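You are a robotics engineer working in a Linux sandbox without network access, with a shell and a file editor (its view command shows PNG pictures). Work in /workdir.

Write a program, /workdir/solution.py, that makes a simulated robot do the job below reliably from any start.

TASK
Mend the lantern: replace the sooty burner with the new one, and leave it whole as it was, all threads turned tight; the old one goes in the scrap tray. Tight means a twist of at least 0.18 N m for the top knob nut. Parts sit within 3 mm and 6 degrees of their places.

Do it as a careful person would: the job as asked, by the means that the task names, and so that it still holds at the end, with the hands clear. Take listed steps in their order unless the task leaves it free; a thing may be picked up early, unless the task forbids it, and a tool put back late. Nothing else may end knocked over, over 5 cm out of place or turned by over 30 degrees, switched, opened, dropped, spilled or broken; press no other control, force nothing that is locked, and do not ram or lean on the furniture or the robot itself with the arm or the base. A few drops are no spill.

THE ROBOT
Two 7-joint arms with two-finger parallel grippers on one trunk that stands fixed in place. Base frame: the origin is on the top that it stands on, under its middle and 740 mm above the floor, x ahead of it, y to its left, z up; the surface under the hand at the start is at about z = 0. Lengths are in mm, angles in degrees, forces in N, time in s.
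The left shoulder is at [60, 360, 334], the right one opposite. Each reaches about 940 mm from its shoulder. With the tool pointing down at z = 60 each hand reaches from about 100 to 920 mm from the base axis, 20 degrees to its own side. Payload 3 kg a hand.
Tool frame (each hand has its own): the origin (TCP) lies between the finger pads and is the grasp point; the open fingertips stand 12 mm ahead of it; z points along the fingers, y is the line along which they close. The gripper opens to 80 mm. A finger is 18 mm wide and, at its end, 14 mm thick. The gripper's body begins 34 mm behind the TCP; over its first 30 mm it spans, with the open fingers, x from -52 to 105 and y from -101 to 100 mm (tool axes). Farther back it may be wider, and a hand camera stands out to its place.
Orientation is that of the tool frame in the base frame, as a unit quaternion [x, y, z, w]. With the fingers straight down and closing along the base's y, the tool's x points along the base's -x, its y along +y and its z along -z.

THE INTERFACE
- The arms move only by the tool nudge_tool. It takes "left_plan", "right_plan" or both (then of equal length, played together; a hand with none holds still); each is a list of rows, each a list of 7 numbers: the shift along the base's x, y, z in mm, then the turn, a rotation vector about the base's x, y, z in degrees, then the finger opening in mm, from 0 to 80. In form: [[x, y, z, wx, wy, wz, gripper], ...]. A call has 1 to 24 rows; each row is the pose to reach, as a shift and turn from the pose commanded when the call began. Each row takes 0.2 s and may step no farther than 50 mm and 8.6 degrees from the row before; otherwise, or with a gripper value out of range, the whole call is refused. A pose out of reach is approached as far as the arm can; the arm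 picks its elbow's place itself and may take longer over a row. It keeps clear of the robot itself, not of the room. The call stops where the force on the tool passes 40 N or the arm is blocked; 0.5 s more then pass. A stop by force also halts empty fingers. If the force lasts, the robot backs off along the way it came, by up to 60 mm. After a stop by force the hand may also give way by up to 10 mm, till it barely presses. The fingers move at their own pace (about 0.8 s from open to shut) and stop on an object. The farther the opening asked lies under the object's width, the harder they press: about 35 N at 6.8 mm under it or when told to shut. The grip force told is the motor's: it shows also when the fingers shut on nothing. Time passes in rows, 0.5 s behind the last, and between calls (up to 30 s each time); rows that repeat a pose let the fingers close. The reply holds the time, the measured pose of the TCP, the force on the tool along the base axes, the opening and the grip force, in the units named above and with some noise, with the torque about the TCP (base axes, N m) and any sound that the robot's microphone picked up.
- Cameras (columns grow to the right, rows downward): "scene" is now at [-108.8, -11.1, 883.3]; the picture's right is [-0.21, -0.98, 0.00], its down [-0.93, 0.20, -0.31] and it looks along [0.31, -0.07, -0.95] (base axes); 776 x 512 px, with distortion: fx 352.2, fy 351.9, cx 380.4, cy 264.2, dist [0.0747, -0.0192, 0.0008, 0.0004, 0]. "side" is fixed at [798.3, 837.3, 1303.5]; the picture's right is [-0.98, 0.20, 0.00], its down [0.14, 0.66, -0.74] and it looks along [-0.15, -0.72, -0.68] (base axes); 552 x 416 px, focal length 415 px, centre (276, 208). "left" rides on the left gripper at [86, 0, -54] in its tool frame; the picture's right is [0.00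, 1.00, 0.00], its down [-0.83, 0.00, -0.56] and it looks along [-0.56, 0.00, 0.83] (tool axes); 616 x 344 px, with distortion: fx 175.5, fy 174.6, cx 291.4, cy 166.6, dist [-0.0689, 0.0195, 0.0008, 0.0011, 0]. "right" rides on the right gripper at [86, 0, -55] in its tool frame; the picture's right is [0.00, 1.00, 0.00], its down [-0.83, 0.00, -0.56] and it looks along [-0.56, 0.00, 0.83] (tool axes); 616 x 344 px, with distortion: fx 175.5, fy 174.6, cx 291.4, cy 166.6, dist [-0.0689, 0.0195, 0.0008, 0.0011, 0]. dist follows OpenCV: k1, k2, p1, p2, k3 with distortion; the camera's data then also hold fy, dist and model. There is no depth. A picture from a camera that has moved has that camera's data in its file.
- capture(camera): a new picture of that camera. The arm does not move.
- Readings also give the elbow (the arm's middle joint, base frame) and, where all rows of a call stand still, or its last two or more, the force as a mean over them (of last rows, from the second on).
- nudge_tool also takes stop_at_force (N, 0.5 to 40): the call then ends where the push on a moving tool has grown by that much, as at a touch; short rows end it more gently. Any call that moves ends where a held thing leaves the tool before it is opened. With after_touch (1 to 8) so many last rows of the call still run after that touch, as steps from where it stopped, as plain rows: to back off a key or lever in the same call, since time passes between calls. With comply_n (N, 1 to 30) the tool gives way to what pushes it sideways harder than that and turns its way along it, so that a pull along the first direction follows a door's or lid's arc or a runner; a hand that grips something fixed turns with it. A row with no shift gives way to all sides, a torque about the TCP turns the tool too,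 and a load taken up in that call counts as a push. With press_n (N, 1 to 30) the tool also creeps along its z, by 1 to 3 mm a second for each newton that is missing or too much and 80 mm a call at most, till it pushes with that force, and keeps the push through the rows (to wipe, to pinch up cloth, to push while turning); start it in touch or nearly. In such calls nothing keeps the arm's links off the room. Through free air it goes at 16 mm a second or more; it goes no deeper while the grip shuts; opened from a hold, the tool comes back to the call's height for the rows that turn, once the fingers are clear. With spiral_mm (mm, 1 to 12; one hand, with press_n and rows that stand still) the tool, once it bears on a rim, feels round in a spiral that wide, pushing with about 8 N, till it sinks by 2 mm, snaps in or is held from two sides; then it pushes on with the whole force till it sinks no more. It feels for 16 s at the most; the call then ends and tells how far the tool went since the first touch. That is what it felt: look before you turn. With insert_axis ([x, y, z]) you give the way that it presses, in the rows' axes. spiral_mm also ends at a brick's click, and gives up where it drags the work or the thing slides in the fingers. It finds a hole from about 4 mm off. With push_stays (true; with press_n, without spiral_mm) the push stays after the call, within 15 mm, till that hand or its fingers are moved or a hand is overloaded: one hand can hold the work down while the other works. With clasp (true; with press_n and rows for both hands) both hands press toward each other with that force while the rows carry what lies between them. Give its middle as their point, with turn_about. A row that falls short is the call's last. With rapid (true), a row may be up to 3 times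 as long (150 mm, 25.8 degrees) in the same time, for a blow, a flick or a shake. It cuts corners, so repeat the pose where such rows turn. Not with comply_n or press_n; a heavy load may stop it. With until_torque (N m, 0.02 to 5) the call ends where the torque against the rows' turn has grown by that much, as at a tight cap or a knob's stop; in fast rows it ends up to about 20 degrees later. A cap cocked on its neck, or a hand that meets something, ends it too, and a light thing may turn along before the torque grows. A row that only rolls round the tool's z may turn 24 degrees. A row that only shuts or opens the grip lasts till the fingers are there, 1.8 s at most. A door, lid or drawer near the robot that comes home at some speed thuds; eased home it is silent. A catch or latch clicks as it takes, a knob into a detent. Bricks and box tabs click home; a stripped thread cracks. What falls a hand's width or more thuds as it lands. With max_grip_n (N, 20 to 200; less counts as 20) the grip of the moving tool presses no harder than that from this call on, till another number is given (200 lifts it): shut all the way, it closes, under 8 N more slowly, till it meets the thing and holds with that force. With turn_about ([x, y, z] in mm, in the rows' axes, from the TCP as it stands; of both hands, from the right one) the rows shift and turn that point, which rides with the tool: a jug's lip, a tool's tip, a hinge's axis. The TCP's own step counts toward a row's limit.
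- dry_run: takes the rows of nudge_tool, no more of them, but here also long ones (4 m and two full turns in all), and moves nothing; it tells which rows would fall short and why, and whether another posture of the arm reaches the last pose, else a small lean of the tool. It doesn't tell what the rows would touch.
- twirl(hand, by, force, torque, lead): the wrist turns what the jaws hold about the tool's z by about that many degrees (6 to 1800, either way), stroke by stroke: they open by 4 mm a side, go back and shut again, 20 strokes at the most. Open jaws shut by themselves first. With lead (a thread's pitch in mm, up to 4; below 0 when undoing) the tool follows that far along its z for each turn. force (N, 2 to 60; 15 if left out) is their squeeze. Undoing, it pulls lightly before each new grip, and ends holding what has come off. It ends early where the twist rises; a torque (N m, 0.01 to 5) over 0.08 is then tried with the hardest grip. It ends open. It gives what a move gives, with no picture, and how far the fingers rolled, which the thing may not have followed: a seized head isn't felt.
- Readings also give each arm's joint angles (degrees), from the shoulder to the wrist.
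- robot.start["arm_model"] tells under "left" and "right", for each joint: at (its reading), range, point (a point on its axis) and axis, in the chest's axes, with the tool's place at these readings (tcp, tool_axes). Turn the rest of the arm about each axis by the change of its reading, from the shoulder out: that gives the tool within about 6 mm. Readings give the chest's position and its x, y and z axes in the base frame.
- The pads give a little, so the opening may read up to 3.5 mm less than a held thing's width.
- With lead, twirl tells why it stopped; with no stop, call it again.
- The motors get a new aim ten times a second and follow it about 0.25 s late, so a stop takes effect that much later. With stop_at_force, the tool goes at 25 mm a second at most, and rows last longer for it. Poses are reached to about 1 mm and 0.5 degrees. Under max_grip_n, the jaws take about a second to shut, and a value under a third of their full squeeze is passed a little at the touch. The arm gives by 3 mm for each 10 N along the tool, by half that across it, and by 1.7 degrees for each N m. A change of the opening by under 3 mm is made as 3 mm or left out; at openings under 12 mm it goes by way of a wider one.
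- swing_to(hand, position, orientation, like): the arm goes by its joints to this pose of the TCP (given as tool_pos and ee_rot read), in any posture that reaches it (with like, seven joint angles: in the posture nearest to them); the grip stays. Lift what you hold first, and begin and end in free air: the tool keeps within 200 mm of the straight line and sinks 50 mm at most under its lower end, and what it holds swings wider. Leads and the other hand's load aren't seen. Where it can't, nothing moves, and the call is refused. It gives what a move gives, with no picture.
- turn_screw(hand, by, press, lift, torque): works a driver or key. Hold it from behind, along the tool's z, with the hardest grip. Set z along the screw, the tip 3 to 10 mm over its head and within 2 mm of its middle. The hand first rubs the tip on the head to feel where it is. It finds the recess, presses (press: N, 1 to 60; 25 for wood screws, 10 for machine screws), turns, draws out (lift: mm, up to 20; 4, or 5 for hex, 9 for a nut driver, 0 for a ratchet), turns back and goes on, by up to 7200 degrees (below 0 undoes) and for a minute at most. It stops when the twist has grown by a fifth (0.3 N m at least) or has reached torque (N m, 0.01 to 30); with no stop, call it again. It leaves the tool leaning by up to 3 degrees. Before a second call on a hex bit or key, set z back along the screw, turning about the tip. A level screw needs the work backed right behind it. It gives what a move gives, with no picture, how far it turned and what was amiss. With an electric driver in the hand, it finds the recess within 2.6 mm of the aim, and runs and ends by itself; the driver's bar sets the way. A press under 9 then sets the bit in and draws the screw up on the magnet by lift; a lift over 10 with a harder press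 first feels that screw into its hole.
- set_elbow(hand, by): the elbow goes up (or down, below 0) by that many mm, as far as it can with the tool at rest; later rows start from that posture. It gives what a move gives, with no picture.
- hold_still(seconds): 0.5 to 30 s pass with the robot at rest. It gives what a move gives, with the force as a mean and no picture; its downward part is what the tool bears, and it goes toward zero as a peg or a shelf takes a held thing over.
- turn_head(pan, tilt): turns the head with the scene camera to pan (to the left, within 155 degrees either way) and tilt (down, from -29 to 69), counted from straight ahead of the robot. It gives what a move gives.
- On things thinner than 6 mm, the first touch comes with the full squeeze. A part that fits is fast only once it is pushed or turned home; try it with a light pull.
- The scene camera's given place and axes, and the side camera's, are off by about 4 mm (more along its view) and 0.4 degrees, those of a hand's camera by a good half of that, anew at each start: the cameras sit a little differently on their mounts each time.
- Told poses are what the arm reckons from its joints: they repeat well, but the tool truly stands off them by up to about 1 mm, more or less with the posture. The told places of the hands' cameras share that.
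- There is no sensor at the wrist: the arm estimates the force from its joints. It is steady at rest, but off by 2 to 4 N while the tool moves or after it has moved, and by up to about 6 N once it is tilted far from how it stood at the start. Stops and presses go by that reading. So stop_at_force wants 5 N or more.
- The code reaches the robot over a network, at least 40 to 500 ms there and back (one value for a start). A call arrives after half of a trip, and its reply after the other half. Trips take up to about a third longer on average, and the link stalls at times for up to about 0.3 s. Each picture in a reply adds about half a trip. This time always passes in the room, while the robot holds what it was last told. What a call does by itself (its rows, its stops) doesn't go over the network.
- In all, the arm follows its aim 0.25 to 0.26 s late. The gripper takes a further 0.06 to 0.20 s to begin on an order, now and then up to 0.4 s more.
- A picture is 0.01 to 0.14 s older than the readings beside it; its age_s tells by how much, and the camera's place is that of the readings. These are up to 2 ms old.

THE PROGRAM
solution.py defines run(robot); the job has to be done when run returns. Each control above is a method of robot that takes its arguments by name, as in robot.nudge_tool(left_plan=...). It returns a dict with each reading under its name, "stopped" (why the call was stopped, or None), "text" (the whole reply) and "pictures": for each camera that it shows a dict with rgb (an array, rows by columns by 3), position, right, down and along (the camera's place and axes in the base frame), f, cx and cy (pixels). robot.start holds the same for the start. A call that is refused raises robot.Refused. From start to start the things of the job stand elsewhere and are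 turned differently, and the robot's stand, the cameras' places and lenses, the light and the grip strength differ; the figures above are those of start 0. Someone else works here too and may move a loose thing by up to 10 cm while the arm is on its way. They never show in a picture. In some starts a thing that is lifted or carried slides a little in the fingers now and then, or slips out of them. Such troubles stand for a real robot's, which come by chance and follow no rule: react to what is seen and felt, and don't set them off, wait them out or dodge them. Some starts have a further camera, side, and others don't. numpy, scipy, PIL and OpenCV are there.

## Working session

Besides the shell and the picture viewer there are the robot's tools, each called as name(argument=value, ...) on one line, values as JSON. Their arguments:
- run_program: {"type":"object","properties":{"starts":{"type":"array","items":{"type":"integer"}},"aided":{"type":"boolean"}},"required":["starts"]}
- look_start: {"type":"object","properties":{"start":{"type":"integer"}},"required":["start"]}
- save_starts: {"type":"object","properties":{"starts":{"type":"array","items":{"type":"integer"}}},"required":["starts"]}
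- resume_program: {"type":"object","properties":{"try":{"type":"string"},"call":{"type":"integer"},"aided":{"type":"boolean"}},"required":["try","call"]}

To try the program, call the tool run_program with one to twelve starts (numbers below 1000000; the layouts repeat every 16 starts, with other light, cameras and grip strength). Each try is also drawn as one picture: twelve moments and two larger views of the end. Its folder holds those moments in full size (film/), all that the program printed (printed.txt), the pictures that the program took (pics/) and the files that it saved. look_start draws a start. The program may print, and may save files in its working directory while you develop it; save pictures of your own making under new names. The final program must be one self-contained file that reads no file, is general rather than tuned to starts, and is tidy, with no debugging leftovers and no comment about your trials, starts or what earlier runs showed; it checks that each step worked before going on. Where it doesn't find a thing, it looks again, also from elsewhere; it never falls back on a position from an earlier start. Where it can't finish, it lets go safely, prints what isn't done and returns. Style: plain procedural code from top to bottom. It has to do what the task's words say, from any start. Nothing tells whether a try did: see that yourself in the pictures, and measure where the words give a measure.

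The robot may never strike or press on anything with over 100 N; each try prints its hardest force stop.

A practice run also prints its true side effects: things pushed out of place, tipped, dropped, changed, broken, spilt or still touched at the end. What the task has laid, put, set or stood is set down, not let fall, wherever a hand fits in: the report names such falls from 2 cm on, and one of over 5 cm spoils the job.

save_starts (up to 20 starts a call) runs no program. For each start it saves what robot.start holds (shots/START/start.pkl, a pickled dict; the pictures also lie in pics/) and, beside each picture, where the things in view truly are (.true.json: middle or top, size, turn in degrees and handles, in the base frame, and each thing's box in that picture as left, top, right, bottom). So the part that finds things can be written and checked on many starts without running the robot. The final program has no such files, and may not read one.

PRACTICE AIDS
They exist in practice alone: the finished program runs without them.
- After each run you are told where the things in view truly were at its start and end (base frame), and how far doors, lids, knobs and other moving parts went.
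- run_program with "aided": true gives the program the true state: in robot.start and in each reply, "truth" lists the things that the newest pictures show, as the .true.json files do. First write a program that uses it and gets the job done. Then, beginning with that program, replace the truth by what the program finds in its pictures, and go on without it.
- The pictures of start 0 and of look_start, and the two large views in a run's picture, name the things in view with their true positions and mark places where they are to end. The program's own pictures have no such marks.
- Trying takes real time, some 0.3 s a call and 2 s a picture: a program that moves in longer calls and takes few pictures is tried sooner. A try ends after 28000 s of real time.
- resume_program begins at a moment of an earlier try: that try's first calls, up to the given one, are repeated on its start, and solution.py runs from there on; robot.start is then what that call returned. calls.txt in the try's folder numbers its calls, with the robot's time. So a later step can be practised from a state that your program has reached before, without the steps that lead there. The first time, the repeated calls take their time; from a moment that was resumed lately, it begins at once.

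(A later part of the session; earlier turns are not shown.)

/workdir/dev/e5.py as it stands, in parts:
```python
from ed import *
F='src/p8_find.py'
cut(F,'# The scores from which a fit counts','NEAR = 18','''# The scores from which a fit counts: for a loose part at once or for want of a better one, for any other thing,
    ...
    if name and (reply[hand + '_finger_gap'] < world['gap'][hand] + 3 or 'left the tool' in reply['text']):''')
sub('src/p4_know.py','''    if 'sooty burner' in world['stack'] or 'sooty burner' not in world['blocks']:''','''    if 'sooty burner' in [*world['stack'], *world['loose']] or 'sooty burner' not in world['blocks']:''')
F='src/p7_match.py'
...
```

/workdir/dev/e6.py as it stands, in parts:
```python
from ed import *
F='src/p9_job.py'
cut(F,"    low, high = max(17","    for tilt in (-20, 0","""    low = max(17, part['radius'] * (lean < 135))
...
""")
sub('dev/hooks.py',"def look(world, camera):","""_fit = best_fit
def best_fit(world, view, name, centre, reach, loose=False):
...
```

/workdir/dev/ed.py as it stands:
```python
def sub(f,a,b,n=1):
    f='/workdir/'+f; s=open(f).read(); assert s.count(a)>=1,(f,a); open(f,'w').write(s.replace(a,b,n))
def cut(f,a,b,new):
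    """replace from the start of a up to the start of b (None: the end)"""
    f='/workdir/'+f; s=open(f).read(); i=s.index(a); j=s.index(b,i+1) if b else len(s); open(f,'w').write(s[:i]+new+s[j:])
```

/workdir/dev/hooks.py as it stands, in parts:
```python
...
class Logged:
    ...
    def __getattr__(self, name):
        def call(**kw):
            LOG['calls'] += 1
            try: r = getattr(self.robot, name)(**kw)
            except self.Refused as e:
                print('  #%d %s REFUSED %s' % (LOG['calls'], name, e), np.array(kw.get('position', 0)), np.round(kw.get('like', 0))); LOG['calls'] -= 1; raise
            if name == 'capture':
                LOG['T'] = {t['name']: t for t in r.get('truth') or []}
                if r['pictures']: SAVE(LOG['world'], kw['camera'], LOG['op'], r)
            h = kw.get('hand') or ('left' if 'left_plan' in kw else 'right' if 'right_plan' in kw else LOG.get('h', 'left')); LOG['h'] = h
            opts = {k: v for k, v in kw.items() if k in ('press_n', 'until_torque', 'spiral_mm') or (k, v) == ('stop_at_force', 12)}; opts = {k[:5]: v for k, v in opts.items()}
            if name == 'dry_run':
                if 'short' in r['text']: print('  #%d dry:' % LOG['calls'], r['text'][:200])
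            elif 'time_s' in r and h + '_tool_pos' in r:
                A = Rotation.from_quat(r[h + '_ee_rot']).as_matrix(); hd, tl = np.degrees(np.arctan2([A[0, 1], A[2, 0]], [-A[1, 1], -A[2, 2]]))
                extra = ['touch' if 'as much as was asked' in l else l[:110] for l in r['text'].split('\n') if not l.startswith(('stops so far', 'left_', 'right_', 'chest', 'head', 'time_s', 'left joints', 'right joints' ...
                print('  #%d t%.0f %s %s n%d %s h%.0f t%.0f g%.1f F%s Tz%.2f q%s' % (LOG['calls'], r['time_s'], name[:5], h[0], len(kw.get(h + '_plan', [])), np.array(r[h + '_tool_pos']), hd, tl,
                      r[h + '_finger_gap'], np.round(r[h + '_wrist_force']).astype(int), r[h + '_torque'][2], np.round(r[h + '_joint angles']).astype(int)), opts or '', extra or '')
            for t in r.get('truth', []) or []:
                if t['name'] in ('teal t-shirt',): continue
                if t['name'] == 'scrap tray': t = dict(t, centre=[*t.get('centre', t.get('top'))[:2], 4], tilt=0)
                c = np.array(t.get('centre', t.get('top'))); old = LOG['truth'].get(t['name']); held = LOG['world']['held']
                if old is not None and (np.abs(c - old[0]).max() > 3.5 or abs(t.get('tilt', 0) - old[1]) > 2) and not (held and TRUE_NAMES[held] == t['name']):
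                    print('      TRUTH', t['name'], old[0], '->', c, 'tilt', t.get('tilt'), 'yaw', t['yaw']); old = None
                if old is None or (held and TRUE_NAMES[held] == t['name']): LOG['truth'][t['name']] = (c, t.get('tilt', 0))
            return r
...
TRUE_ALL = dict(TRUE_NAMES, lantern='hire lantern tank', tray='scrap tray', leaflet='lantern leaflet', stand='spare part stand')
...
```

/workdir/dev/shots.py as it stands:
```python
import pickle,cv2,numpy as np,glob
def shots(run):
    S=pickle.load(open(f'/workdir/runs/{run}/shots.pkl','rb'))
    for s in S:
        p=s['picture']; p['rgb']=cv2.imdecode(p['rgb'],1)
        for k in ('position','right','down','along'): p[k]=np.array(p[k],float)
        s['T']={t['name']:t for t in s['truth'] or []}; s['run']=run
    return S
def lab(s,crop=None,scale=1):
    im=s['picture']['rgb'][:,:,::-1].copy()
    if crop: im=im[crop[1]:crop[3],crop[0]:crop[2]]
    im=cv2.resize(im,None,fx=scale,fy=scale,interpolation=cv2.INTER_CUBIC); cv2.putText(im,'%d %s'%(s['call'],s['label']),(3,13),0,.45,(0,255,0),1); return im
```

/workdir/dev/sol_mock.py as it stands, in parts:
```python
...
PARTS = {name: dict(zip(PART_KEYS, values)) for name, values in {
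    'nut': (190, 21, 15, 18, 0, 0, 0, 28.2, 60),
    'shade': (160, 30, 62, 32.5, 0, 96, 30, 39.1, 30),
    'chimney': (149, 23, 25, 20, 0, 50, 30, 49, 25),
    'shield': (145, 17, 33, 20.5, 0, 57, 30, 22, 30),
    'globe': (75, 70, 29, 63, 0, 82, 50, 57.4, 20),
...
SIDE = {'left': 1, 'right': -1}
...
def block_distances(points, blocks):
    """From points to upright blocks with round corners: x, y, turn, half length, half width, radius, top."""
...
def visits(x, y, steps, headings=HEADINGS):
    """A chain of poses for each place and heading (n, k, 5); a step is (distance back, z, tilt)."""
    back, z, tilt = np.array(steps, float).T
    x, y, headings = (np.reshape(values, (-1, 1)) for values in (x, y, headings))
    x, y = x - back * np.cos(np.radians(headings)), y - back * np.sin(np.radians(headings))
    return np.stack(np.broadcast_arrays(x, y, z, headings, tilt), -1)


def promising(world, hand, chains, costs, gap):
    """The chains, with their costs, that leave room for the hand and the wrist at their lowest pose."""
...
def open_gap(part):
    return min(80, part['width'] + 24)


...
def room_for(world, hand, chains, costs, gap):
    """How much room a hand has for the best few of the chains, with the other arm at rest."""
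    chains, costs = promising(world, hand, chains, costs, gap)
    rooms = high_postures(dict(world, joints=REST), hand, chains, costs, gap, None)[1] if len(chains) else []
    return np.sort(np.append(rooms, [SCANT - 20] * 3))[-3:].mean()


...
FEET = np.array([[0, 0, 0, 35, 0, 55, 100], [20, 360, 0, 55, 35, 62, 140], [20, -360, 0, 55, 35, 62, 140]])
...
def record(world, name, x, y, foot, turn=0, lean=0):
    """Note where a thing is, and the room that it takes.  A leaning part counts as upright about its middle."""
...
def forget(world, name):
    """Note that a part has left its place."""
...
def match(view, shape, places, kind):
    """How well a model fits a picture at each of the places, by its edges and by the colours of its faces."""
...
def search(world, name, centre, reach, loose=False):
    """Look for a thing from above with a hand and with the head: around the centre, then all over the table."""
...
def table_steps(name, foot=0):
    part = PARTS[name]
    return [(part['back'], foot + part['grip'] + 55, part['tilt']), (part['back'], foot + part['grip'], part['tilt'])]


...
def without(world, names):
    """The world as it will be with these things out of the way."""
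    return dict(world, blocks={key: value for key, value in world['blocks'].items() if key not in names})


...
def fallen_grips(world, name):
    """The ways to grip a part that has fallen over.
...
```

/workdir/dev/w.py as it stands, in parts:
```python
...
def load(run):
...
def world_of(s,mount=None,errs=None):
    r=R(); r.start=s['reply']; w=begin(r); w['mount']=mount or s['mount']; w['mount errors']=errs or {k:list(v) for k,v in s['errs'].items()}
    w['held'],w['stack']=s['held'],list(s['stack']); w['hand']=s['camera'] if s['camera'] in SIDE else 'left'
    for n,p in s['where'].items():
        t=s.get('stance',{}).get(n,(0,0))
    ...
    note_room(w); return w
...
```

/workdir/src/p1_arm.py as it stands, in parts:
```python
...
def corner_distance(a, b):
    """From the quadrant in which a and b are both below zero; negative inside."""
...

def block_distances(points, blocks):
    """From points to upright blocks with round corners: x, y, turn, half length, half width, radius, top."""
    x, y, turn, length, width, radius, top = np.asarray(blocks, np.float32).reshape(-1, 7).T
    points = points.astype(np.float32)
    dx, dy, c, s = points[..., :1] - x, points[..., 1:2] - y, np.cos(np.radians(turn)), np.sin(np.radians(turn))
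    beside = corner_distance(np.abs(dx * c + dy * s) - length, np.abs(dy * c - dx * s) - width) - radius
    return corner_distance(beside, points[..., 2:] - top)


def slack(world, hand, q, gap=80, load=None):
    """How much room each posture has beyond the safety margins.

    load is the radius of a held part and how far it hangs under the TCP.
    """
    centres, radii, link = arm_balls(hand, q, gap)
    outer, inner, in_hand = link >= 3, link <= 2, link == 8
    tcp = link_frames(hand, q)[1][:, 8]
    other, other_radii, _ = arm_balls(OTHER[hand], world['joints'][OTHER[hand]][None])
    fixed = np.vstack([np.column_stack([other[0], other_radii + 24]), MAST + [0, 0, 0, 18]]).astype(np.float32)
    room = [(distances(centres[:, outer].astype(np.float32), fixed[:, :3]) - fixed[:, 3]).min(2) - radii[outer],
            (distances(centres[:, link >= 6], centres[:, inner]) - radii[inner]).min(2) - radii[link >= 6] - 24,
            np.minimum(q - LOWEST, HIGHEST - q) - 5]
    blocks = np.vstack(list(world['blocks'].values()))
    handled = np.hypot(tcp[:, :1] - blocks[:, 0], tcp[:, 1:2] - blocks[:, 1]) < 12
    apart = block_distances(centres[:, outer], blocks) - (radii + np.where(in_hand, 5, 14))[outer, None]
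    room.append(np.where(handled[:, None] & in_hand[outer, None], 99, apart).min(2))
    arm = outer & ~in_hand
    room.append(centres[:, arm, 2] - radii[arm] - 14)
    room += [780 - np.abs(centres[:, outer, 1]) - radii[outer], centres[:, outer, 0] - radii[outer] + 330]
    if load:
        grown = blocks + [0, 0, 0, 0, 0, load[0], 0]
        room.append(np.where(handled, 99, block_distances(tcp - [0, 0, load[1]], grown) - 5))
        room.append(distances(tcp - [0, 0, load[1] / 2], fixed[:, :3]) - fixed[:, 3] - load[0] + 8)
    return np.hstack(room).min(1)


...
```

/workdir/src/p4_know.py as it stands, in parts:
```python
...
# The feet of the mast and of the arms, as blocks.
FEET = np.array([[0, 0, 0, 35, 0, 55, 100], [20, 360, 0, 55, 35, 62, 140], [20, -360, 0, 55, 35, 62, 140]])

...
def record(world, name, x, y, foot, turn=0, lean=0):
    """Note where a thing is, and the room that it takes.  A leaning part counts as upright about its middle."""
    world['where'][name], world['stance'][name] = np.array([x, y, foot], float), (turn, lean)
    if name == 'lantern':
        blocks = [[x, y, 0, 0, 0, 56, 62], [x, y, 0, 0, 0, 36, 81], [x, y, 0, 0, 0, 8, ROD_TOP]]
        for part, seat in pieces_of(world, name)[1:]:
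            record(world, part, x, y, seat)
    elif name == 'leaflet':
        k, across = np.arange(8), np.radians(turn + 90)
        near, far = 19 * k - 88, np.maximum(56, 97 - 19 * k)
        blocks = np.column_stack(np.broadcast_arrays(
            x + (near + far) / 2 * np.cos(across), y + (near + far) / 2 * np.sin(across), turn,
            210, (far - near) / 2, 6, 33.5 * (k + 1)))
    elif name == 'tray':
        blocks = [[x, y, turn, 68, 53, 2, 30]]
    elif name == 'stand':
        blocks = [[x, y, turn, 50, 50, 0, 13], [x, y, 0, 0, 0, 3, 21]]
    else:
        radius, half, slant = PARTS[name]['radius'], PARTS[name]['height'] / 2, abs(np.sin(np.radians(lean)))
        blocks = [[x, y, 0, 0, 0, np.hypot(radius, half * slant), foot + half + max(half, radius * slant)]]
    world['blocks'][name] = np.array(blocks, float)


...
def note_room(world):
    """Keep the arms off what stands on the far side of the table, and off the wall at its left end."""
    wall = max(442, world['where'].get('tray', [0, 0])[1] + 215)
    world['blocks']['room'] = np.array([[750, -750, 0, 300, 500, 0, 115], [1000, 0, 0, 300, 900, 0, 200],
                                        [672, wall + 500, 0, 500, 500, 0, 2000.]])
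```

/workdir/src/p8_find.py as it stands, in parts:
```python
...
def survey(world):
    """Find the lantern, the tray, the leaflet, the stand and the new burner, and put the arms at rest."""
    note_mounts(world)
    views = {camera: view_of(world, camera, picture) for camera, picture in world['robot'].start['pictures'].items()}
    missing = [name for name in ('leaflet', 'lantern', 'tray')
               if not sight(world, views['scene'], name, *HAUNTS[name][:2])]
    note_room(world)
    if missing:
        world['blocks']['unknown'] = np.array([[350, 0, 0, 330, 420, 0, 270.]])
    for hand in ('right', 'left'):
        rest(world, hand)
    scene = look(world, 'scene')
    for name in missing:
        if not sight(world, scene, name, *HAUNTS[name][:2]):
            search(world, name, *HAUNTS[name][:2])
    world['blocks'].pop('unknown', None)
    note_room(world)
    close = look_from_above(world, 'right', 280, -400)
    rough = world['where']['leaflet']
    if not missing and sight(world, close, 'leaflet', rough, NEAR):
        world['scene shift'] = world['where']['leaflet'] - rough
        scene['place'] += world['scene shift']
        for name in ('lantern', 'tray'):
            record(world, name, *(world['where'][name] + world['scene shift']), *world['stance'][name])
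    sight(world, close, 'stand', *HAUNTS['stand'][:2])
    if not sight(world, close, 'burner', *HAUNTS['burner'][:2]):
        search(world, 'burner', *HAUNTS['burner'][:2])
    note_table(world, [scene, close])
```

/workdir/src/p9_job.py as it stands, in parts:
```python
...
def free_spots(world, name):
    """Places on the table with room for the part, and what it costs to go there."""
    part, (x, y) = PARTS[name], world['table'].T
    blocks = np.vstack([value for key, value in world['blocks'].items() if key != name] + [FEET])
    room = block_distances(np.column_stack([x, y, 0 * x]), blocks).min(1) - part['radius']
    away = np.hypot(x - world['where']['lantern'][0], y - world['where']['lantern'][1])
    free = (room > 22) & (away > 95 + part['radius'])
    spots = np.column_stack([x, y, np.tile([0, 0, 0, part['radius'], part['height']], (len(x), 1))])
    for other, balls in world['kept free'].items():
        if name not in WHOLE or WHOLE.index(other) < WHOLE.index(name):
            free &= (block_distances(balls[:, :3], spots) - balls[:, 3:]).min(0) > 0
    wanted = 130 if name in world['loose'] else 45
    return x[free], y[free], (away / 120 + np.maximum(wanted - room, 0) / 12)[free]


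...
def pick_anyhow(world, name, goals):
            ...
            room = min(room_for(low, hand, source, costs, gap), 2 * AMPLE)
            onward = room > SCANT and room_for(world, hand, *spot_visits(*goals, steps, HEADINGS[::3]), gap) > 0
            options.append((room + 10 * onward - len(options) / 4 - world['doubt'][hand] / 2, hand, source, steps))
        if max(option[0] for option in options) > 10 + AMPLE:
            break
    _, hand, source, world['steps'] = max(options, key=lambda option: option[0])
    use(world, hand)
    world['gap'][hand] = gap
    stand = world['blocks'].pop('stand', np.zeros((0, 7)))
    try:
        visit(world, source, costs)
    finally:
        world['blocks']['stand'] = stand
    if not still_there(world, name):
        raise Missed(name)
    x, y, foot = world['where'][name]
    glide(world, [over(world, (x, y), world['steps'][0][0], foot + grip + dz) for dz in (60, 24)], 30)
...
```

```bash
cd /workdir; for s in 208 212 331; do echo == $s; grep -B3 -A9 "left the tool" runs/036_start$s/log.txt | grep -v "dry:" | cut -c1-150 | tail -n 26 | grep -E "TRUTH|SIGHT|left the|stopped|^>|INSP|nudge . n[0-9][0-9]"; done; echo == 330;  grep -B12 -A6 -m1 "SETBACK Blocked" runs/036_start330/log.txt | cut -c1-170
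```

```text
== 208
  #284 t548 nudge l n10 [  94.1 -191.5  217.4] h-175 t50 g49.1 F[ 4  1 -1] Tz-0.05 q[ 33  22  42 120  40  61  54]  ['stopped in row 6 (left hand): the
> find_loose globe
    SIGHT left globe reach 250 F NO 0.29 true [  93. -190.   75.] T 0
> take globe
    SIGHT left lantern reach 18  ok 0.70 [  94.3 -191.1    0. ] [0. 0.] err [ 0.4 -0.5  0. ] T 0
> thread shade
  #525 t1001 swing l n0 [ 188.9 -175.5  330.2] h-170 t30 g30.8 F[ 2  2 -2] Tz-0.02 q[119   7 -53 114  36  73  61]  ['heard: thud', 'stopped (left hand
      TRUTH lantern shade [ 222. -165.   33.] -> [ 207. -156.   21.] tilt 160 yaw 111.0
> find_loose shade
    SIGHT left shade reach 250 F NO 0.15 true [ 207. -156.    6.] T 160
> search shade 300 True
== 212
> park mantle
  #261 t513 nudge l n21 [ 560.  -139.9  166.9] h-105 t50 g20.2 F[-1 -1  1] Tz-0.04 q[  8  40  35 102  48  35  70]  ['heard: thud', 'stopped in row 21 
      TRUTH gauze mantle [ 559. -141.   25.] -> [ 592. -148.   13.] tilt 90 yaw -101.0
> find_loose mantle
    SIGHT left mantle reach 250 F ok 0.71 [ 590.6 -148.8   -4. ] [172.8  90. ] err [-1.4 -0.8  1. ] T 90
> inspect mantle
  #266 t523 nudge l n11 [ 590.8 -149.   130.1] h-130 t5 g60.3 F[-2 -2  3] Tz0.07 q[33 47 12 79 -5 54 95]  
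> park mantle
  #339 t669 swing l n0 [ 559.6 -120.6  330.2] h61 t-24 g17.9 F[0 0 1] Tz0.13 q[ 40  24  -2  88  27  66 -92]  ['heard: thud', 'stopped (left hand): the
      TRUTH gauze mantle [718.  71.  14.] -> [1293. -211. -719.] tilt 97 yaw -150.0
      TRUTH gauze mantle [1293. -211. -719.] -> [1314. -210. -727.] tilt 90 yaw -140.0
> find_loose mantle
    SIGHT left mantle reach 250 F NO 0.22 true None T None
> search mantle 300 True
== 331
> thread globe
  #261 t536 nudge r n12 [ 300.  -339.2  239.9] h135 t50 g49.6 F[-1  2 -1] Tz0.30 q[-124   56  106  156  -13   84   62]  ['stopped in row 4 (right hand
      TRUTH lantern globe [ 290. -408.   44.] -> [ 434. -567.   29.] tilt 90 yaw 133.0
      TRUTH lantern globe [ 434. -567.   29.] -> [ 465. -603.   29.] tilt 90 yaw -45.0
> find_loose globe
    SIGHT right globe reach 250 F NO 0.35 true None T None
> search globe 300 True
== 330
  #436 t782 nudge l n2 [  85.4 -198.8  328.2] h-75 t30 g52.3 F[ 2  1 -3] Tz-0.30 q[  -9   40  104  133  -72   47 -120]  
  #437 t784 swing l n0 [ 234.3 -231.3  297.3] h-20 t15 g52.3 F[ 0  1 -2] Tz0.04 q[ -4  31  82 122 -54  40 -88]  
  #438 t786 swing l n0 [ 416.2 -222.   341.6] h42 t-3 g52.3 F[-1  1  0] Tz-0.20 q[  2  22  61 111 -37  34 -56]  
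  #439 t789 swing l n0 [ 224.5 -121.2  329.6] h170 t-0 g52.3 F[ 0  1 -2] Tz-0.06 q[ 10 -12  58 126  12  61  52]  
  #441 t791 nudge l n5 [ 223.5 -121.2  159.4] h165 t0 g52.3 F[-1  1  1] Tz-0.02 q[ 16  16  54 135 -21  38  71]  
  #442 t795 nudge l n2 [ 223.1 -121.    73.3] h165 t0 g52.3 F[0 1 1] Tz-0.09 q[ 28  28  39 133 -37  30  82] {'stop_': 12} 
      TRUTH top knob nut [ 225. -121.   11.] -> [ 161. -177.   11.] tilt 0 yaw 147.0
    SIGHT left nut reach 18  NO 0.06 true [ 161.  -177.     0.5] T 0
    SIGHT left nut reach 140  ok 0.86 [ 160.6 -178.1    0. ] [0. 0.] err [-0.4 -1.1 -0.5] T 0
SETBACK Missed('nut')
> relay nut
> pick_anyhow nut
SETBACK Blocked('the left arm found no clear way')
> relay nut
> pick_anyhow nut
> rest left
  #444 t804 nudge l n8 [223.2 -50.6 330.5] h165 t-0 g52.3 F[-1  0 -2] Tz-0.09 q[ 16 -28  48 138  23  64  35]  
  #445 t806 swing l n0 [ 472.6 -137.9  665.1] h144 t-43 g52.3 F[-2 -1 -3] Tz0.08 q[-31 -15  73  90  11  52   8]  
  #446 t809 swing l n0 [ 498.5  161.5 1100.4] h165 t-98 g52.3 F[-1 -2  3] Tz0.09 q[-80  -6  94  42   6  40 -22]  
```

```bash
cd /workdir/dev && cat > moves.py <<'E'
import glob,re,sys,numpy as np
n=0
for f in sorted(glob.glob('../runs/0*/log.txt')):
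    L=open(f).read().split('\n')
    if any(l.startswith('DROP') for l in L) or len(L)<300: continue
    op=''; last=-99; n+=1
    for i,l in enumerate(L):
        if l.startswith('> ') and not l.startswith('> rest'): op=l[2:]
        if 'left the tool' in l: last=i
        m=re.match(r'\s+TRUTH (.*?) \[(.*?)\] -> \[(.*?)\]',l)
        if m and i-last>25:
            a,b=(np.array(m[k].split(),float) for k in (2,3))
            if np.linalg.norm((a-b)[:2])>15 and abs(a[2]-b[2])<12 and not(a[2]>60 and 'tank' not in m[1] and 'leaf' not in m[1]): print(f[8:-8],'|',op,'|',m[1],a,b,round(np.linalg.norm(a-b)))
print(n)
E
python3 moves.py | tail -40
```

```text
036_start333 | take shield | chilli dip tub [ 327. -320. -262.] [ 402. -320. -262.] 75
036_start333 | take shield | chilli dip tub [ 402. -320. -262.] [ 327. -320. -262.] 75
036_start333 | take shield | chilli dip tub [ 327. -320. -262.] [ 402. -320. -262.] 75
036_start333 | take shade | chilli dip tub [ 402. -320. -262.] [ 327. -320. -262.] 75
036_start333 | take shade | chilli dip tub [ 327. -320. -262.] [ 402. -320. -262.] 75
036_start333 | take shade | chilli dip tub [ 402. -320. -262.] [ 327. -320. -262.] 75
036_start333 | take shade | chilli dip tub [ 327. -320. -262.] [ 402. -320. -262.] 75
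036_start333 | take shade | chilli dip tub [ 402. -320. -262.] [ 327. -320. -262.] 75
036_start333 | take shade | chilli dip tub [ 327. -320. -262.] [ 402. -320. -262.] 75
036_start333 | take shade | chilli dip tub [ 402. -320. -262.] [ 327. -320. -262.] 75
036_start333 | take shade | chilli dip tub [ 327. -320. -262.] [ 402. -320. -262.] 75
036_start333 | take shade | chilli dip tub [ 402. -320. -262.] [ 327. -320. -262.] 75
036_start333 | take shade | chilli dip tub [ 327. -320. -262.] [ 402. -320. -262.] 75
036_start333 | take shade | chilli dip tub [ 402. -320. -262.] [ 327. -320. -262.] 75
036_start333 | take shade | chilli dip tub [ 327. -320. -262.] [ 402. -320. -262.] 75
036_start333 | take shade | chilli dip tub [ 402. -320. -262.] [ 327. -320. -262.] 75
036_start333 | take shade | chilli dip tub [ 327. -320. -262.] [ 402. -320. -262.] 75
036_start333 | take shade | chilli dip tub [ 402. -320. -262.] [ 327. -320. -262.] 75
036_start333 | take shade | chilli dip tub [ 327. -320. -262.] [ 402. -320. -262.] 75
036_start333 | take shade | chilli dip tub [ 402. -320. -262.] [ 327. -320. -262.] 75
036_start333 | take shade | chilli dip tub [ 327. -320. -262.] [ 402. -320. -262.] 75
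036_start333 | thread shade | chilli dip tub [ 402. -320. -262.] [ 327. -320. -262.] 75
036_start333 | thread shade | chilli dip tub [ 327. -320. -262.] [ 402. -320. -262.] 75
036_start333 | take nut | chilli dip tub [ 402. -320. -262.] [ 327. -320. -262.] 75
036_start333 | take nut | chilli dip tub [ 327. -320. -262.] [ 402. -320. -262.] 75
036_start333 | take nut | chilli dip tub [ 402. -320. -262.] [ 327. -320. -262.] 75
036_start333 | take nut | chilli dip tub [ 327. -320. -262.] [ 402. -320. -262.] 75
036_start333 | take nut | chilli dip tub [ 402. -320. -262.] [ 327. -320. -262.] 75
036_start333 | take nut | chilli dip tub [ 327. -320. -262.] [ 402. -320. -262.] 75
036_start333 | take nut | chilli dip tub [ 402. -320. -262.] [ 327. -320. -262.] 75
036_start333 | take nut | chilli dip tub [ 327. -320. -262.] [ 402. -320. -262.] 75
036_start333 | take nut | chilli dip tub [ 402. -320. -262.] [ 327. -320. -262.] 75
036_start333 | take nut | chilli dip tub [ 327. -320. -262.] [ 402. -320. -262.] 75
036_start333 | take nut | chilli dip tub [ 402. -320. -262.] [ 327. -320. -262.] 75
036_start333 | take nut | chilli dip tub [ 327. -320. -262.] [ 402. -320. -262.] 75
036_start333 | take nut | chilli dip tub [ 402. -320. -262.] [ 327. -320. -262.] 75
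036_start333 | take nut | chilli dip tub [ 327. -320. -262.] [ 402. -320. -262.] 75
036_start333 | seat_nut 87 | chilli dip tub [ 402. -320. -262.] [ 327. -320. -262.] 75
036_start333 | seat_nut 87 | chilli dip tub [ 327. -320. -262.] [ 402. -320. -262.] 75
55
```

```bash
cd /workdir/dev && python3 moves.py | grep -E "lantern|burner|nut|mantle|shield|chimney|tray|stand" | tail -32; python3 - <<'E'
from ed import *
sub('dev/hooks.py',"if t['name'] in ('teal t-shirt',): continue","if t['name'] in ('teal t-shirt', 'chilli dip tub'): continue")
E
```

```text
036_start333 | take shield | chilli dip tub [ 402. -320. -262.] [ 327. -320. -262.] 75
036_start333 | take shield | chilli dip tub [ 327. -320. -262.] [ 402. -320. -262.] 75
036_start333 | take shield | chilli dip tub [ 402. -320. -262.] [ 327. -320. -262.] 75
036_start333 | take shield | chilli dip tub [ 327. -320. -262.] [ 402. -320. -262.] 75
036_start333 | take shield | chilli dip tub [ 402. -320. -262.] [ 327. -320. -262.] 75
036_start333 | take shield | chilli dip tub [ 327. -320. -262.] [ 402. -320. -262.] 75
036_start333 | take shield | chilli dip tub [ 402. -320. -262.] [ 327. -320. -262.] 75
036_start333 | take shield | chilli dip tub [ 327. -320. -262.] [ 402. -320. -262.] 75
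036_start333 | take shield | chilli dip tub [ 402. -320. -262.] [ 327. -320. -262.] 75
036_start333 | take shield | chilli dip tub [ 327. -320. -262.] [ 402. -320. -262.] 75
036_start333 | take shield | chilli dip tub [ 402. -320. -262.] [ 327. -320. -262.] 75
036_start333 | take shield | chilli dip tub [ 327. -320. -262.] [ 402. -320. -262.] 75
036_start333 | take shield | chilli dip tub [ 402. -320. -262.] [ 327. -320. -262.] 75
036_start333 | take shield | chilli dip tub [ 327. -320. -262.] [ 402. -320. -262.] 75
036_start333 | take shield | chilli dip tub [ 402. -320. -262.] [ 327. -320. -262.] 75
036_start333 | take shield | chilli dip tub [ 327. -320. -262.] [ 402. -320. -262.] 75
036_start333 | take nut | chilli dip tub [ 402. -320. -262.] [ 327. -320. -262.] 75
036_start333 | take nut | chilli dip tub [ 327. -320. -262.] [ 402. -320. -262.] 75
036_start333 | take nut | chilli dip tub [ 402. -320. -262.] [ 327. -320. -262.] 75
036_start333 | take nut | chilli dip tub [ 327. -320. -262.] [ 402. -320. -262.] 75
036_start333 | take nut | chilli dip tub [ 402. -320. -262.] [ 327. -320. -262.] 75
036_start333 | take nut | chilli dip tub [ 327. -320. -262.] [ 402. -320. -262.] 75
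036_start333 | take nut | chilli dip tub [ 402. -320. -262.] [ 327. -320. -262.] 75
036_start333 | take nut | chilli dip tub [ 327. -320. -262.] [ 402. -320. -262.] 75
036_start333 | take nut | chilli dip tub [ 402. -320. -262.] [ 327. -320. -262.] 75
036_start333 | take nut | chilli dip tub [ 327. -320. -262.] [ 402. -320. -262.] 75
036_start333 | take nut | chilli dip tub [ 402. -320. -262.] [ 327. -320. -262.] 75
036_start333 | take nut | chilli dip tub [ 327. -320. -262.] [ 402. -320. -262.] 75
036_start333 | take nut | chilli dip tub [ 402. -320. -262.] [ 327. -320. -262.] 75
036_start333 | take nut | chilli dip tub [ 327. -320. -262.] [ 402. -320. -262.] 75
036_start333 | seat_nut 87 | chilli dip tub [ 402. -320. -262.] [ 327. -320. -262.] 75
036_start333 | seat_nut 87 | chilli dip tub [ 327. -320. -262.] [ 402. -320. -262.] 75
```

```bash
cd /workdir/dev && python3 moves.py | awk -F'|' '$3~/lantern|burner|nut|mantle|shield|chimney|tray|stand/' | tail -30
```

```text
034_start99 | take shield | thumb nut [ 252. -460. -268.] [ 190. -460. -268.] 62
034_start99 | take shield | thumb nut [ 190. -460. -268.] [ 252. -460. -268.] 62
034_start99 | take shield | thumb nut [ 252. -460. -268.] [ 190. -460. -268.] 62
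034_start99 | take shield | thumb nut [ 190. -460. -268.] [ 252. -460. -268.] 62
034_start99 | take shield | thumb nut [ 252. -460. -268.] [ 190. -460. -268.] 62
034_start99 | thread shield | thumb nut [ 190. -460. -268.] [ 252. -460. -268.] 62
034_start99 | thread shield | thumb nut [ 252. -460. -268.] [ 190. -460. -268.] 62
034_start99 | take nut | thumb nut [ 190. -460. -268.] [ 252. -460. -268.] 62
035_start210 | pick_anyhow burner | thumb nut [ 190. -460. -268.] [ 252. -460. -268.] 62
035_start210 | pick_anyhow burner | thumb nut [ 252. -460. -268.] [ 190. -460. -268.] 62
035_start210 | pick_anyhow burner | thumb nut [ 190. -460. -268.] [ 252. -460. -268.] 62
035_start210 | pick_anyhow burner | thumb nut [ 252. -460. -268.] [ 190. -460. -268.] 62
035_start210 | pick_anyhow burner | thumb nut [ 190. -460. -268.] [ 252. -460. -268.] 62
035_start210 | pick_anyhow burner | thumb nut [ 252. -460. -268.] [ 190. -460. -268.] 62
035_start210 | pick_anyhow burner | thumb nut [ 190. -460. -268.] [ 252. -460. -268.] 62
035_start210 | pick_anyhow burner | thumb nut [ 252. -460. -268.] [ 190. -460. -268.] 62
035_start210 | pick_anyhow burner | thumb nut [ 190. -460. -268.] [ 252. -460. -268.] 62
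035_start210 | pick_anyhow burner | thumb nut [ 252. -460. -268.] [ 190. -460. -268.] 62
035_start210 | pick_anyhow burner | thumb nut [ 190. -460. -268.] [ 252. -460. -268.] 62
035_start210 | pick_anyhow burner | thumb nut [ 252. -460. -268.] [ 190. -460. -268.] 62
035_start210 | pick_anyhow burner | thumb nut [ 190. -460. -268.] [ 252. -460. -268.] 62
035_start210 | pick_anyhow burner | thumb nut [ 252. -460. -268.] [ 190. -460. -268.] 62
035_start210 | pick_anyhow burner | thumb nut [ 190. -460. -268.] [ 252. -460. -268.] 62
035_start210 | pick_anyhow burner | thumb nut [ 252. -460. -268.] [ 190. -460. -268.] 62
035_start210 | pick_anyhow burner | thumb nut [ 190. -460. -268.] [ 252. -460. -268.] 62
035_start210 | park burner | thumb nut [ 252. -460. -268.] [ 190. -460. -268.] 62
035_start210 | park burner | thumb nut [ 190. -460. -268.] [ 252. -460. -268.] 62
035_start222 | pick_anyhow burner | burner [ 229. -538.   12.] [ 240. -590.   12.] 53
036_start324 | take shade | lantern shade [ 561. -121.   15.] [575. -43.  15.] 79
036_start330 | take nut | top knob nut [ 225. -121.   11.] [ 161. -177.   11.] 85
```

```bash
cd /workdir/dev && sed -i 's/if np.linalg.norm((a-b)\[:2\])>15/if a[2]>-9 and np.linalg.norm((a-b)[:2])>15/' moves.py; python3 moves.py | tail -24;  python3 - <<'E'
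from ed import *
sub('dev/hooks.py',"if t['name'] in ('teal t-shirt', 'chilli dip tub'): continue","if t['name'] not in [*TRUE_ALL.values(), 'washing basket']: continue")
E
```

```text
029_start15 | take globe | lantern shade [360. 301.  16.] [340. 367.  15.] 69
030_start1 | take nut | top knob nut [300. -61.  11.] [317.  10.  11.] 73
030_start15 | pick_anyhow burner | burner [ 143. -480.   18.] [ 122. -470.   12.] 24
034_start102 | take burner | lantern globe [ 199. -140.   35.] [ 176. -120.   35.] 30
034_start104 | take shade | lantern shade [414. 315.  15.] [453. 301.  15.] 41
034_start110 | take shield | heat shield [ 45. 116.   9.] [88. 76.  9.] 59
034_start110 | take shield | heat shield [88. 76.  9.] [104.  61.   9.] 22
034_start114 | take chimney | slotted chimney [402. 261.  12.] [373. 192.  12.] 75
035_start222 | pick_anyhow burner | burner [ 229. -538.   12.] [ 240. -590.   12.] 53
036_start324 | take shade | lantern shade [ 561. -121.   15.] [575. -43.  15.] 79
036_start330 | take nut | top knob nut [ 225. -121.   11.] [ 161. -177.   11.] 85
55
```

```bash
cd /workdir/dev && python3 - <<'E'
import glob,re
N={'nut':'top knob nut','shade':'lantern shade','chimney':'slotted chimney','shield':'heat shield','globe':'lantern globe','mantle':'gauze mantle','sooty burner':'sooty burner','burner':'burner'}
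out=[]
for f in sorted(glob.glob('../runs/0[23][901]*/log.txt')):
    L=open(f).read().split('\n')
    for i,l in enumerate(L):
        if l.startswith('DROP'):
            n=l[5:]; m=re.search(r'(\[[^\]]*\])',L[i+1]); T=[x.split('->')[1] for x in L[i:i+14] if x.strip().startswith('TRUTH '+N[n])]
            S=[x.strip()[-48:] for x in L[i:i+14] if 'SIGHT' in x and n in x][:1]
            out.append((n,f[8:-8],m[1],T[-1:] or S))
for o in sorted(out): print(*o)
E
```

```text
burner 031_start11 [ 179.8 -417.6  199.8] [' -421.6    9. ] [0. 0.] err [-0.2  0.4  0. ] T 0']
burner 031_start4 [ 250.1 -393.2  200.3] ['0.2 -390.3    9. ] [0. 0.] err [0.2 1.7 0. ] T 0']
burner 031_start5 [438.3 181.1 335.1] ['.3 176.    0. ] [0. 0.] err [-2.7 -0.   0. ] T 0']
burner 031_start6 [ 250.3 -357.2  330.2] ['1.9 -354.6    9. ] [0. 0.] err [0.9 1.4 0. ] T 0']
burner 031_start7 [ 177.7 -279.2  245.8] [' -284.1    0. ] [0. 0.] err [-0.9 -0.1  0. ] T 0']
burner 031_start9 [220.2 -56.1 201. ] ['.6 -58.4   0. ] [0. 0.] err [-1.4 -0.4  0. ] T 0']
chimney 031_start11 [258.9 -50.6 244.5] ['y reach 18  NO 0.22 true [224.  -53.    0.5] T 0']
chimney 031_start3 [172.4 -57.3 245.2] []
chimney 031_start4 [121.5 -16.9 245.3] ['each 18  NO 0.08 true [  83.  -132.   149.5] T 0']
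chimney 031_start5 [159.8 -60.4 245.4] ['.9 -78.4   0. ] [0. 0.] err [-1.1 -0.4 -0.5] T 0']
chimney 031_start8 [ 80.4 -41.7 245.3] []
chimney 031_start9 [ 226.1 -182.6  244.1] []
globe 031_start5 [  78.4 -148.4  245.7] []
globe 031_start6 [ 141.  -166.8  278. ] []
globe 031_start6 [ 144.5 -144.9  278.5] []
mantle 031_start5 [  78.1 -149.2  379.9] []
mantle 031_start6 [ 118.6 -115.4  245.1] ['tle reach 18  NO 0.07 true [ 55. 125.  -5.] T 90']
mantle 031_start6 [ 57.7 128.7 207.4] ['tle reach 18  NO 0.07 true [ 79. 208.  -5.] T 90']
mantle 031_start9 [ 220.2 -298.   246. ] [' -297.7    0. ] [0. 0.] err [-0.8  0.3  0. ] T 0']
nut 031_start3 [ 202.7 -157.6  244.6] ['ach 18  NO 0.08 true [ 344.  -115.     2.5] T 55']
nut 031_start6 [  80.7 -198.3  244.2] []
nut 031_start8 [ 141.4 -105.5  245.4] ['    0. ] [0. 0.] err [-141.6 -128.5   -4.5] T 90']
shade 031_start11 [376.5 247.7 247.5] ['hade reach 18  NO 0.00 true [443. 296.   0.] T 0']
shade 031_start3 [ 104.9 -156.5  330.2] []
shade 031_start7 [165.5  96.4 248. ] ['de reach 18  NO 0.00 true [171. 219.   4.] T 168']
shield 031_start11 [104.2 182.1 245.6] ['.2 182.8   0. ] [0. 0.] err [-1.8 -0.2 -0.5] T 0']
shield 031_start5 [115.3 -35.6 245. ] ['d reach 18  NO 0.05 true [110.   43.    0.5] T 0']
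shield 031_start9 [220.1  80.3 171.6] ['.9  82.8   0. ] [0. 0.] err [-0.1  1.8 -0.5] T 0']
sooty burner 031_start5 [125.7 -22.9 244.7] ['r reach 18  NO 0.05 true [  78. -148.   75.] T 0']
sooty burner 031_start9 [ 160.3 -170.6  329.9] []
```

```bash
cd /workdir/dev && cp -r ../src ../src_v8 && cat > u8.py <<'E'
# Monte Carlo: a parked part is moved; can it still be picked?
from w import *
import w as W
from multiprocessing import Pool
P=[]
for run in sorted(r.split('/')[-1] for r in glob.glob('../runs/03[456]_*')):
    S=load(run); seen=set()
    for s in S:
        n=s['label'].split(' ',1)[-1]
        if s['label'].startswith(('take','pick_anyhow')) and n not in s['stack'] and s['label'] not in seen and n in s['where']:
            seen.add(s['label']); s=dict(s); del s['picture']; P.append((run,s,n))
def one(i):
    run,s,n=P[i]; rng=np.random.default_rng(i); w=world_of(s); part=PARTS[n]; p0=w['where'][n].copy(); out=[]
    B=np.vstack([v for k,v in w['blocks'].items() if k not in (n,'room') and k not in w['stack']]+[FEET])
    for k in range(60):
        a=rng.uniform(0,7); p=p0*[1,1,0]+rng.uniform(30,100)*np.array([np.cos(a),np.sin(a),0])
        d=block_distances(p,B).min()-part['radius']
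        if d<5 or p[0]<10 or p@[1,.63,0]>680: continue
        record(w,n,*p); best=(-99,)
        gap,grip=(58,18) if 'burner' in n else (open_gap(part),part['grip'])
        for st in [table_steps(n)]+[[(b,grip+60,t),(b,max(grip,zz),t)] for b,t,zz in TILTS]:
            for h in SIDE:
                best=max(best,(room_for(without(w,['stand']),h,visits(*p[:2],st),0,gap),h,st[0][2]))
            if best[0]>3: break
        near=min((k for k in w['blocks'] if k!=n),key=lambda k:block_distances(p,w['blocks'][k]).min())
        out.append((best[0],run,n,p[:2].round().tolist(),near,round(float(d))))
        if len(out)==3: break
    return out
TILTS=eval(sys.argv[1])
R=sum(Pool(2).map(one,range(len(P))),[]); r=np.array([x[0] for x in R]); print(len(R),'<-5',(r<-5).mean(),'<0',(r<0).mean(),'<3',(r<3).mean())
for x in sorted(R,key=lambda x:x[4])[:]:
    if x[0]<-5: print(round(x[0]),x[1][-7:],*x[2:],end='; ')
E
time OMP_NUM_THREADS=1 timeout 570 python3 u8.py "[(2,44,0),(4,53,0),(2,25,0),(0,8,0)]"
```

```text
776 <-5 0.019329896907216496 <0 0.07345360824742268 <3 0.11469072164948453
-25 tart214 burner [121.0, -38.0] globe 22; -25 tart209 burner [110.0, -81.0] lantern 31; -25 tart209 burner [95.0, -82.0] lantern 30; -25 tart221 shield [159.0, 264.0] lantern 9; -25 tart321 burner [116.0, -92.0] lantern 19; -25 tart321 burner [112.0, -69.0] lantern 31; -25 tart108 nut [279.0, -99.0] leaflet 31; -25 tart213 burner [284.0, -323.0] leaflet 19; -25 tart220 nut [300.0, -76.0] leaflet 12; -25 tart221 shade [438.0, -224.0] room 23; -25 tart330 shield [643.0, -205.0] room 110; -25 tart100 nut [150.0, -69.0] shade 25; -25 tart101 burner [295.0, -339.0] stand 10; -25 tart214 shield [203.0, -299.0] stand 17; -25 tart326 burner [191.0, -294.0] stand 40; 
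real	1m46.466s
user	3m11.818s
sys	0m3.037s
```

```bash
cd /workdir/dev && cat > e7.py <<'E'
from ed import *
F='src/p1_arm.py'
cut(F,'def block_distances','def slack','''def standing(rows, bottom=-500):
    """Upright blocks with round corners: x, y, turn, half length, half width, radius, top and, added here, bottom."""
    return np.column_stack([np.reshape(rows, (-1, 7)), np.full(len(rows), float(bottom))])


def block_distances(points, blocks):
    x, y, turn, length, width, radius, top, bottom = blocks.astype(np.float32).T
    points = points.astype(np.float32)
    dx, dy, c, s = points[..., :1] - x, points[..., 1:2] - y, np.cos(np.radians(turn)), np.sin(np.radians(turn))
    beside = corner_distance(np.abs(dx * c + dy * s) - length, np.abs(dy * c - dx * s) - width) - radius
    return corner_distance(beside, np.maximum(points[..., 2:] - top, bottom - points[..., 2:]))


''')
sub(F,'blocks + [0, 0, 0, 0, 0, load[0], 0]','blocks + [0, 0, 0, 0, 0, load[0], 0, -500]')
F='src/p4_know.py'
sub(F,'FEET = np.array([','FEET = standing([')
sub(F,"world['blocks'][name] = np.array(blocks, float)","world['blocks'][name] = standing(blocks, foot) if name in world['stack'] else standing(blocks)")
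sub(F,"""np.array([[750, -750, 0, 300, 500, 0, 115], [1000, 0, 0, 300, 900, 0, 200],
                                        [672, wall + 500, 0, 500, 500, 0, 2000.]])""","""standing([[750, -750, 0, 300, 500, 0, 115], [1000, 0, 0, 300, 900, 0, 200],
                                        [672, wall + 500, 0, 500, 500, 0, 2000]])""")
sub('src/p8_find.py',"np.array([[350, 0, 0, 330, 420, 0, 270.]])","standing([[350, 0, 0, 330, 420, 0, 270]])")
F='src/p9_job.py'
sub(F,"spots = np.column_stack([x, y, np.tile([0, 0, 0, part['radius'], part['height']], (len(x), 1))])","spots = standing(np.column_stack([x, y, np.tile([0, 0, 0, part['radius'], part['height']], (len(x), 1))]))")
sub(F,"np.zeros((0, 7))","standing([])")
E
python3 e7.py; grep -n "block_distances" ../dev/why.py ../dev/mock.py | cut -c1-200; time OMP_NUM_THREADS=1 timeout 570 python3 u8.py "[(2,44,0),(4,53,0),(2,25,0),(0,8,0),(4,58,22),(0,-20,0)]"
```

```text
../dev/why.py:9:    D=block_distances(c[outer],B)-(radii+np.where(link==8,5,14))[outer,None]; D=np.where(hd&(link==8)[outer,None],99,D); i,j=np.unravel_index(D.argmin(),D.shape); out.append((D.min(),f
776 <-5 0.01675257731958763 <0 0.05670103092783505 <3 0.09536082474226804
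-25 tart100 nut [150.0, -69.0] lantern 25; -25 tart209 burner [110.0, -81.0] lantern 31; -25 tart209 burner [95.0, -82.0] lantern 30; -18 tart221 shield [159.0, 264.0] lantern 9; -25 tart321 burner [116.0, -92.0] lantern 19; -25 tart321 burner [112.0, -69.0] lantern 31; -25 tart108 nut [279.0, -99.0] leaflet 31; -25 tart213 burner [284.0, -323.0] leaflet 19; -11 tart220 nut [300.0, -76.0] leaflet 12; -25 tart221 shade [438.0, -224.0] room 23; -18 tart330 shield [643.0, -205.0] room 110; -25 tart101 burner [295.0, -339.0] stand 10; -25 tart326 burner [191.0, -294.0] stand 40; 
real	1m43.383s
user	3m13.487s
sys	0m2.292s
```

```bash
cd /workdir/dev && cp ../src_v8/p*.py ../src/ && cat > u9.py <<'E'
from w import *
S=load('036_start330'); s=S[-1]; w=world_of(s); record(w,'nut',160.6,-178.1,0); x,y=160.6,-178.1
print({k:v[:2].round().tolist() for k,v in w['where'].items()})
for b,tilt,z in ((0,-25,18),(0,-15,18),(0,8,18),(2,25,18),(2,44,18),(4,53,18),(4,58,22),(6,58,22)):
    row=''
    for h in range(-180,180,15):
        ch=visits(x,y,[(b,z+60,tilt),(b,z,tilt)],[h-5,h,h+5]); r=[room_for(w,hand,ch,np.zeros(3),52) for hand in SIDE]
        row+=' %3d'%max(r) if max(r)>-20 else '   %s'%('.' if not any(len(promising(w,hand,ch,np.zeros(3),52)[0]) for hand in SIDE) else 'a')
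    print('%4d'%tilt,row)
print('    ',''.join('%4d'%h for h in range(-180,180,15)))
E
OMP_NUM_THREADS=1 python3 u9.py; cat why.py | head -20
```

```text
{'leaflet': [377.0, 15.0], 'lantern': [87.0, -202.0], 'burner': [87.0, -202.0], 'mantle': [87.0, -202.0], 'globe': [87.0, -202.0], 'shield': [87.0, -202.0], 'chimney': [87.0, -202.0], 'shade': [87.0, -202.0], 'sooty burner': [234.0, 339.0], 'nut': [161.0, -178.0], 'tray': [227.0, 338.0], 'stand': [231.0, -336.0]}
 -25    .   .   .   .   .   .   .   .   .   .   .   .   .   .   .   .   .   .   .   .   .   .   .   .
 -15    .   .   .   .   .   .   .   .   .   .   .   .   .   .   .   .   .   .   .   .   .   .   .   .
   8    .   .   .   .   .   .   .   .   .   .   .   .   .   .   .   .   .   .   .   .   .   .   .   .
  25    .   .   .   .   .   .   .   .   .   .   .   .   .   .   .   .   .   .   .   .   .   .   .   .
  44    .   .   .   .   .   .   .   .   .   .   .   .   .   .   .   .   .   .   .   .   .   .   .   .
  53    .   .   .   .   .   .   .   .   .   .   .   .   .   .   .   .   .   .   .   .   .   .   .   .
  58    .   .   .   .   .   .   .   .   .   .   .   .   .   .   .   .   .   .   .   .   .   .   .   .
  58    .   .   .   .   .   .   .   .   .   .   .   .   .   .   .   .   .   .   .   .   .   .   .   .
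     -180-165-150-135-120-105 -90 -75 -60 -45 -30 -15   0  15  30  45  60  75  90 105 120 135 150 165
def why(world,hand,q,gap=80):
    q=q[None]; centres,radii,link=arm_balls(hand,q,gap); c=centres[0]; tcp=link_frames(hand,q)[1][0,8]; out=[]
    o,orad,ol=arm_balls(OTHER[hand],world['joints'][OTHER[hand]][None]); o=o[0]; outer=link>=3
    D=distances(c[outer],o)-orad-24-radii[outer,None]; i,j=np.unravel_index(D.argmin(),D.shape); out.append((D.min(),f'other{link[outer][i]}-{ol[j]}'))
    D=distances(c[outer],MAST[:,:3])-MAST[:,3]-18-radii[outer,None]; i,j=np.unravel_index(D.argmin(),D.shape); out.append((D.min(),f'mast{link[outer][i]}z{MAST[j,2]:.0f}r{MAST[j,3]:.0f}'))
    D=distances(c[link>=6],c[link<=2])-radii[link<=2]-radii[link>=6,None]-24; i,j=np.unravel_index(D.argmin(),D.shape); out.append((D.min(),f'self{link[link>=6][i]}-{link[link<=2][j]}'))
    m=np.minimum(q[0]-LOWEST,HIGHEST-q[0])-5; out.append((m.min(),f'q{m.argmin()+1}'))
    B=np.vstack(list(world['blocks'].values())); N=[k for k,v in world['blocks'].items() for _ in v]; hd=np.hypot(*(tcp[:2]-B[:,:2]).T)<12
    D=block_distances(c[outer],B)-(radii+np.where(link==8,5,14))[outer,None]; D=np.where(hd&(link==8)[outer,None],99,D); i,j=np.unravel_index(D.argmin(),D.shape); out.append((D.min(),f'{N[j]}{link[outer][i]}'))
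    arm=outer&(link<8); out.append(((c[arm,2]-radii[arm]-14).min(),'table'))
    out.append(((c[outer,0]-radii[outer]+330).min(),'back'))
    return ' '.join('%s:%.0f'%(n,v) for v,n in sorted(out)[:3])
```

```bash
cd /workdir/dev && cat > u10.py <<'E'
# Monte Carlo: a part has fallen over; can it be picked?
from w import *
from multiprocessing import Pool
P=[]
for run in sorted(r.split('/')[-1] for r in glob.glob('../runs/03[46]_*')):
    S=load(run); seen=set()
    for s in S:
        n=s['label'].split(' ',1)[-1]; key=(s['label'],n in s['stack'])
        if s['label'].startswith(('take','pick_anyhow')) and key not in seen and n in s['where'] and n not in('shade','shield') and s['held'] is None:
            seen.add(key); s=dict(s); del s['picture']; P.append((run,s,n))
def one(i):
    run,s,n=P[i]; rng=np.random.default_rng(i); w=world_of(s); part=PARTS[n]; p0=w['where'][n].copy(); on=n in w['stack']; forget(w,n)
    B=np.vstack([v for k,v in w['blocks'].items() if k not in (n,'room') and k not in w['stack']]+[FEET])
    for k in range(90):
        a=rng.uniform(0,7); p=p0*[1,1,0]+(rng.uniform(70,220) if on else rng.uniform(0,110))*np.array([np.cos(a),np.sin(a),0])
        d=block_distances(p,B).min()-part['radius']
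        if d<1 or p[0]<10 or p@[1,.63,0]>680: continue
        record(w,n,*p[:2],part['radius']-part['height']/2,rng.uniform(0,360),90); best=[-25,-25,-25]
        for place,off,width,(z,tilt),(down,then) in fallen_grips(w,n):
            src=visits(*place,[(0,z+70,tilt),(0,z,tilt)])[off<OFF]; k=0 if abs(then-tilt)>45 else 1 if then!=tilt else 2
            for h in SIDE:
                if best[k]<3: best[k]=max(best[k],room_for(w,h,src,np.zeros(len(src)),min(80,width+GAP)))
        near=min((k for k in w['blocks'] if k!=n),key=lambda k:block_distances(p,w['blocks'][k]).min())
        return [(best,run,n,p[:2].round().tolist(),near,round(float(d)))]
    return []
OFF,GAP=int(sys.argv[1]),int(sys.argv[2])
R=sum(Pool(2).map(one,range(len(P))),[]); r=np.array([x[0] for x in R]); np.set_printoptions(precision=2); print(len(R),'infeasible',(np.maximum.accumulate(r,1)<-12).mean(0),'<0',(np.maximum.accumulate(r,1)<0).mean(0))
import collections; print(collections.Counter((x[4],min(x[5]//15*15,45)) for x in R if max(x[0])<-12).most_common())
E
time OMP_NUM_THREADS=1 timeout 280 python3 u10.py 13 28;  OMP_NUM_THREADS=1 timeout 280 python3 u10.py 28 20
```

```text
229 infeasible [0.5  0.42 0.25] <0 [0.6  0.54 0.35]
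[(('lantern', 0), 15), (('lantern', 15), 11), (('stand', 0), 6), (('leaflet', 15), 6), (('chimney', 0), 2), (('leaflet', 0), 2), (('stand', 15), 2), (('shade', 15), 2), (('globe', 0), 2), (('globe', 30), 1), (('stand', 30), 1), (('shield', 0), 1), (('mantle', 0), 1), (('globe', 15), 1), (('shade', 45), 1), (('burner', 30), 1), (('burner', 0), 1), (('nut', 0), 1), (('tray', 30), 1)]
229 infeasible [0.39 0.31 0.18] <0 [0.49 0.42 0.28]
[(('lantern', 0), 13), (('lantern', 15), 9), (('leaflet', 15), 5), (('chimney', 0), 2), (('stand', 0), 2), (('shade', 15), 2), (('globe', 0), 2), (('leaflet', 0), 1), (('stand', 30), 1), (('shield', 0), 1), (('mantle', 0), 1), (('globe', 15), 1), (('burner', 30), 1), (('stand', 15), 1)]
real	0m22.988s
user	0m39.513s
sys	0m0.352s
```

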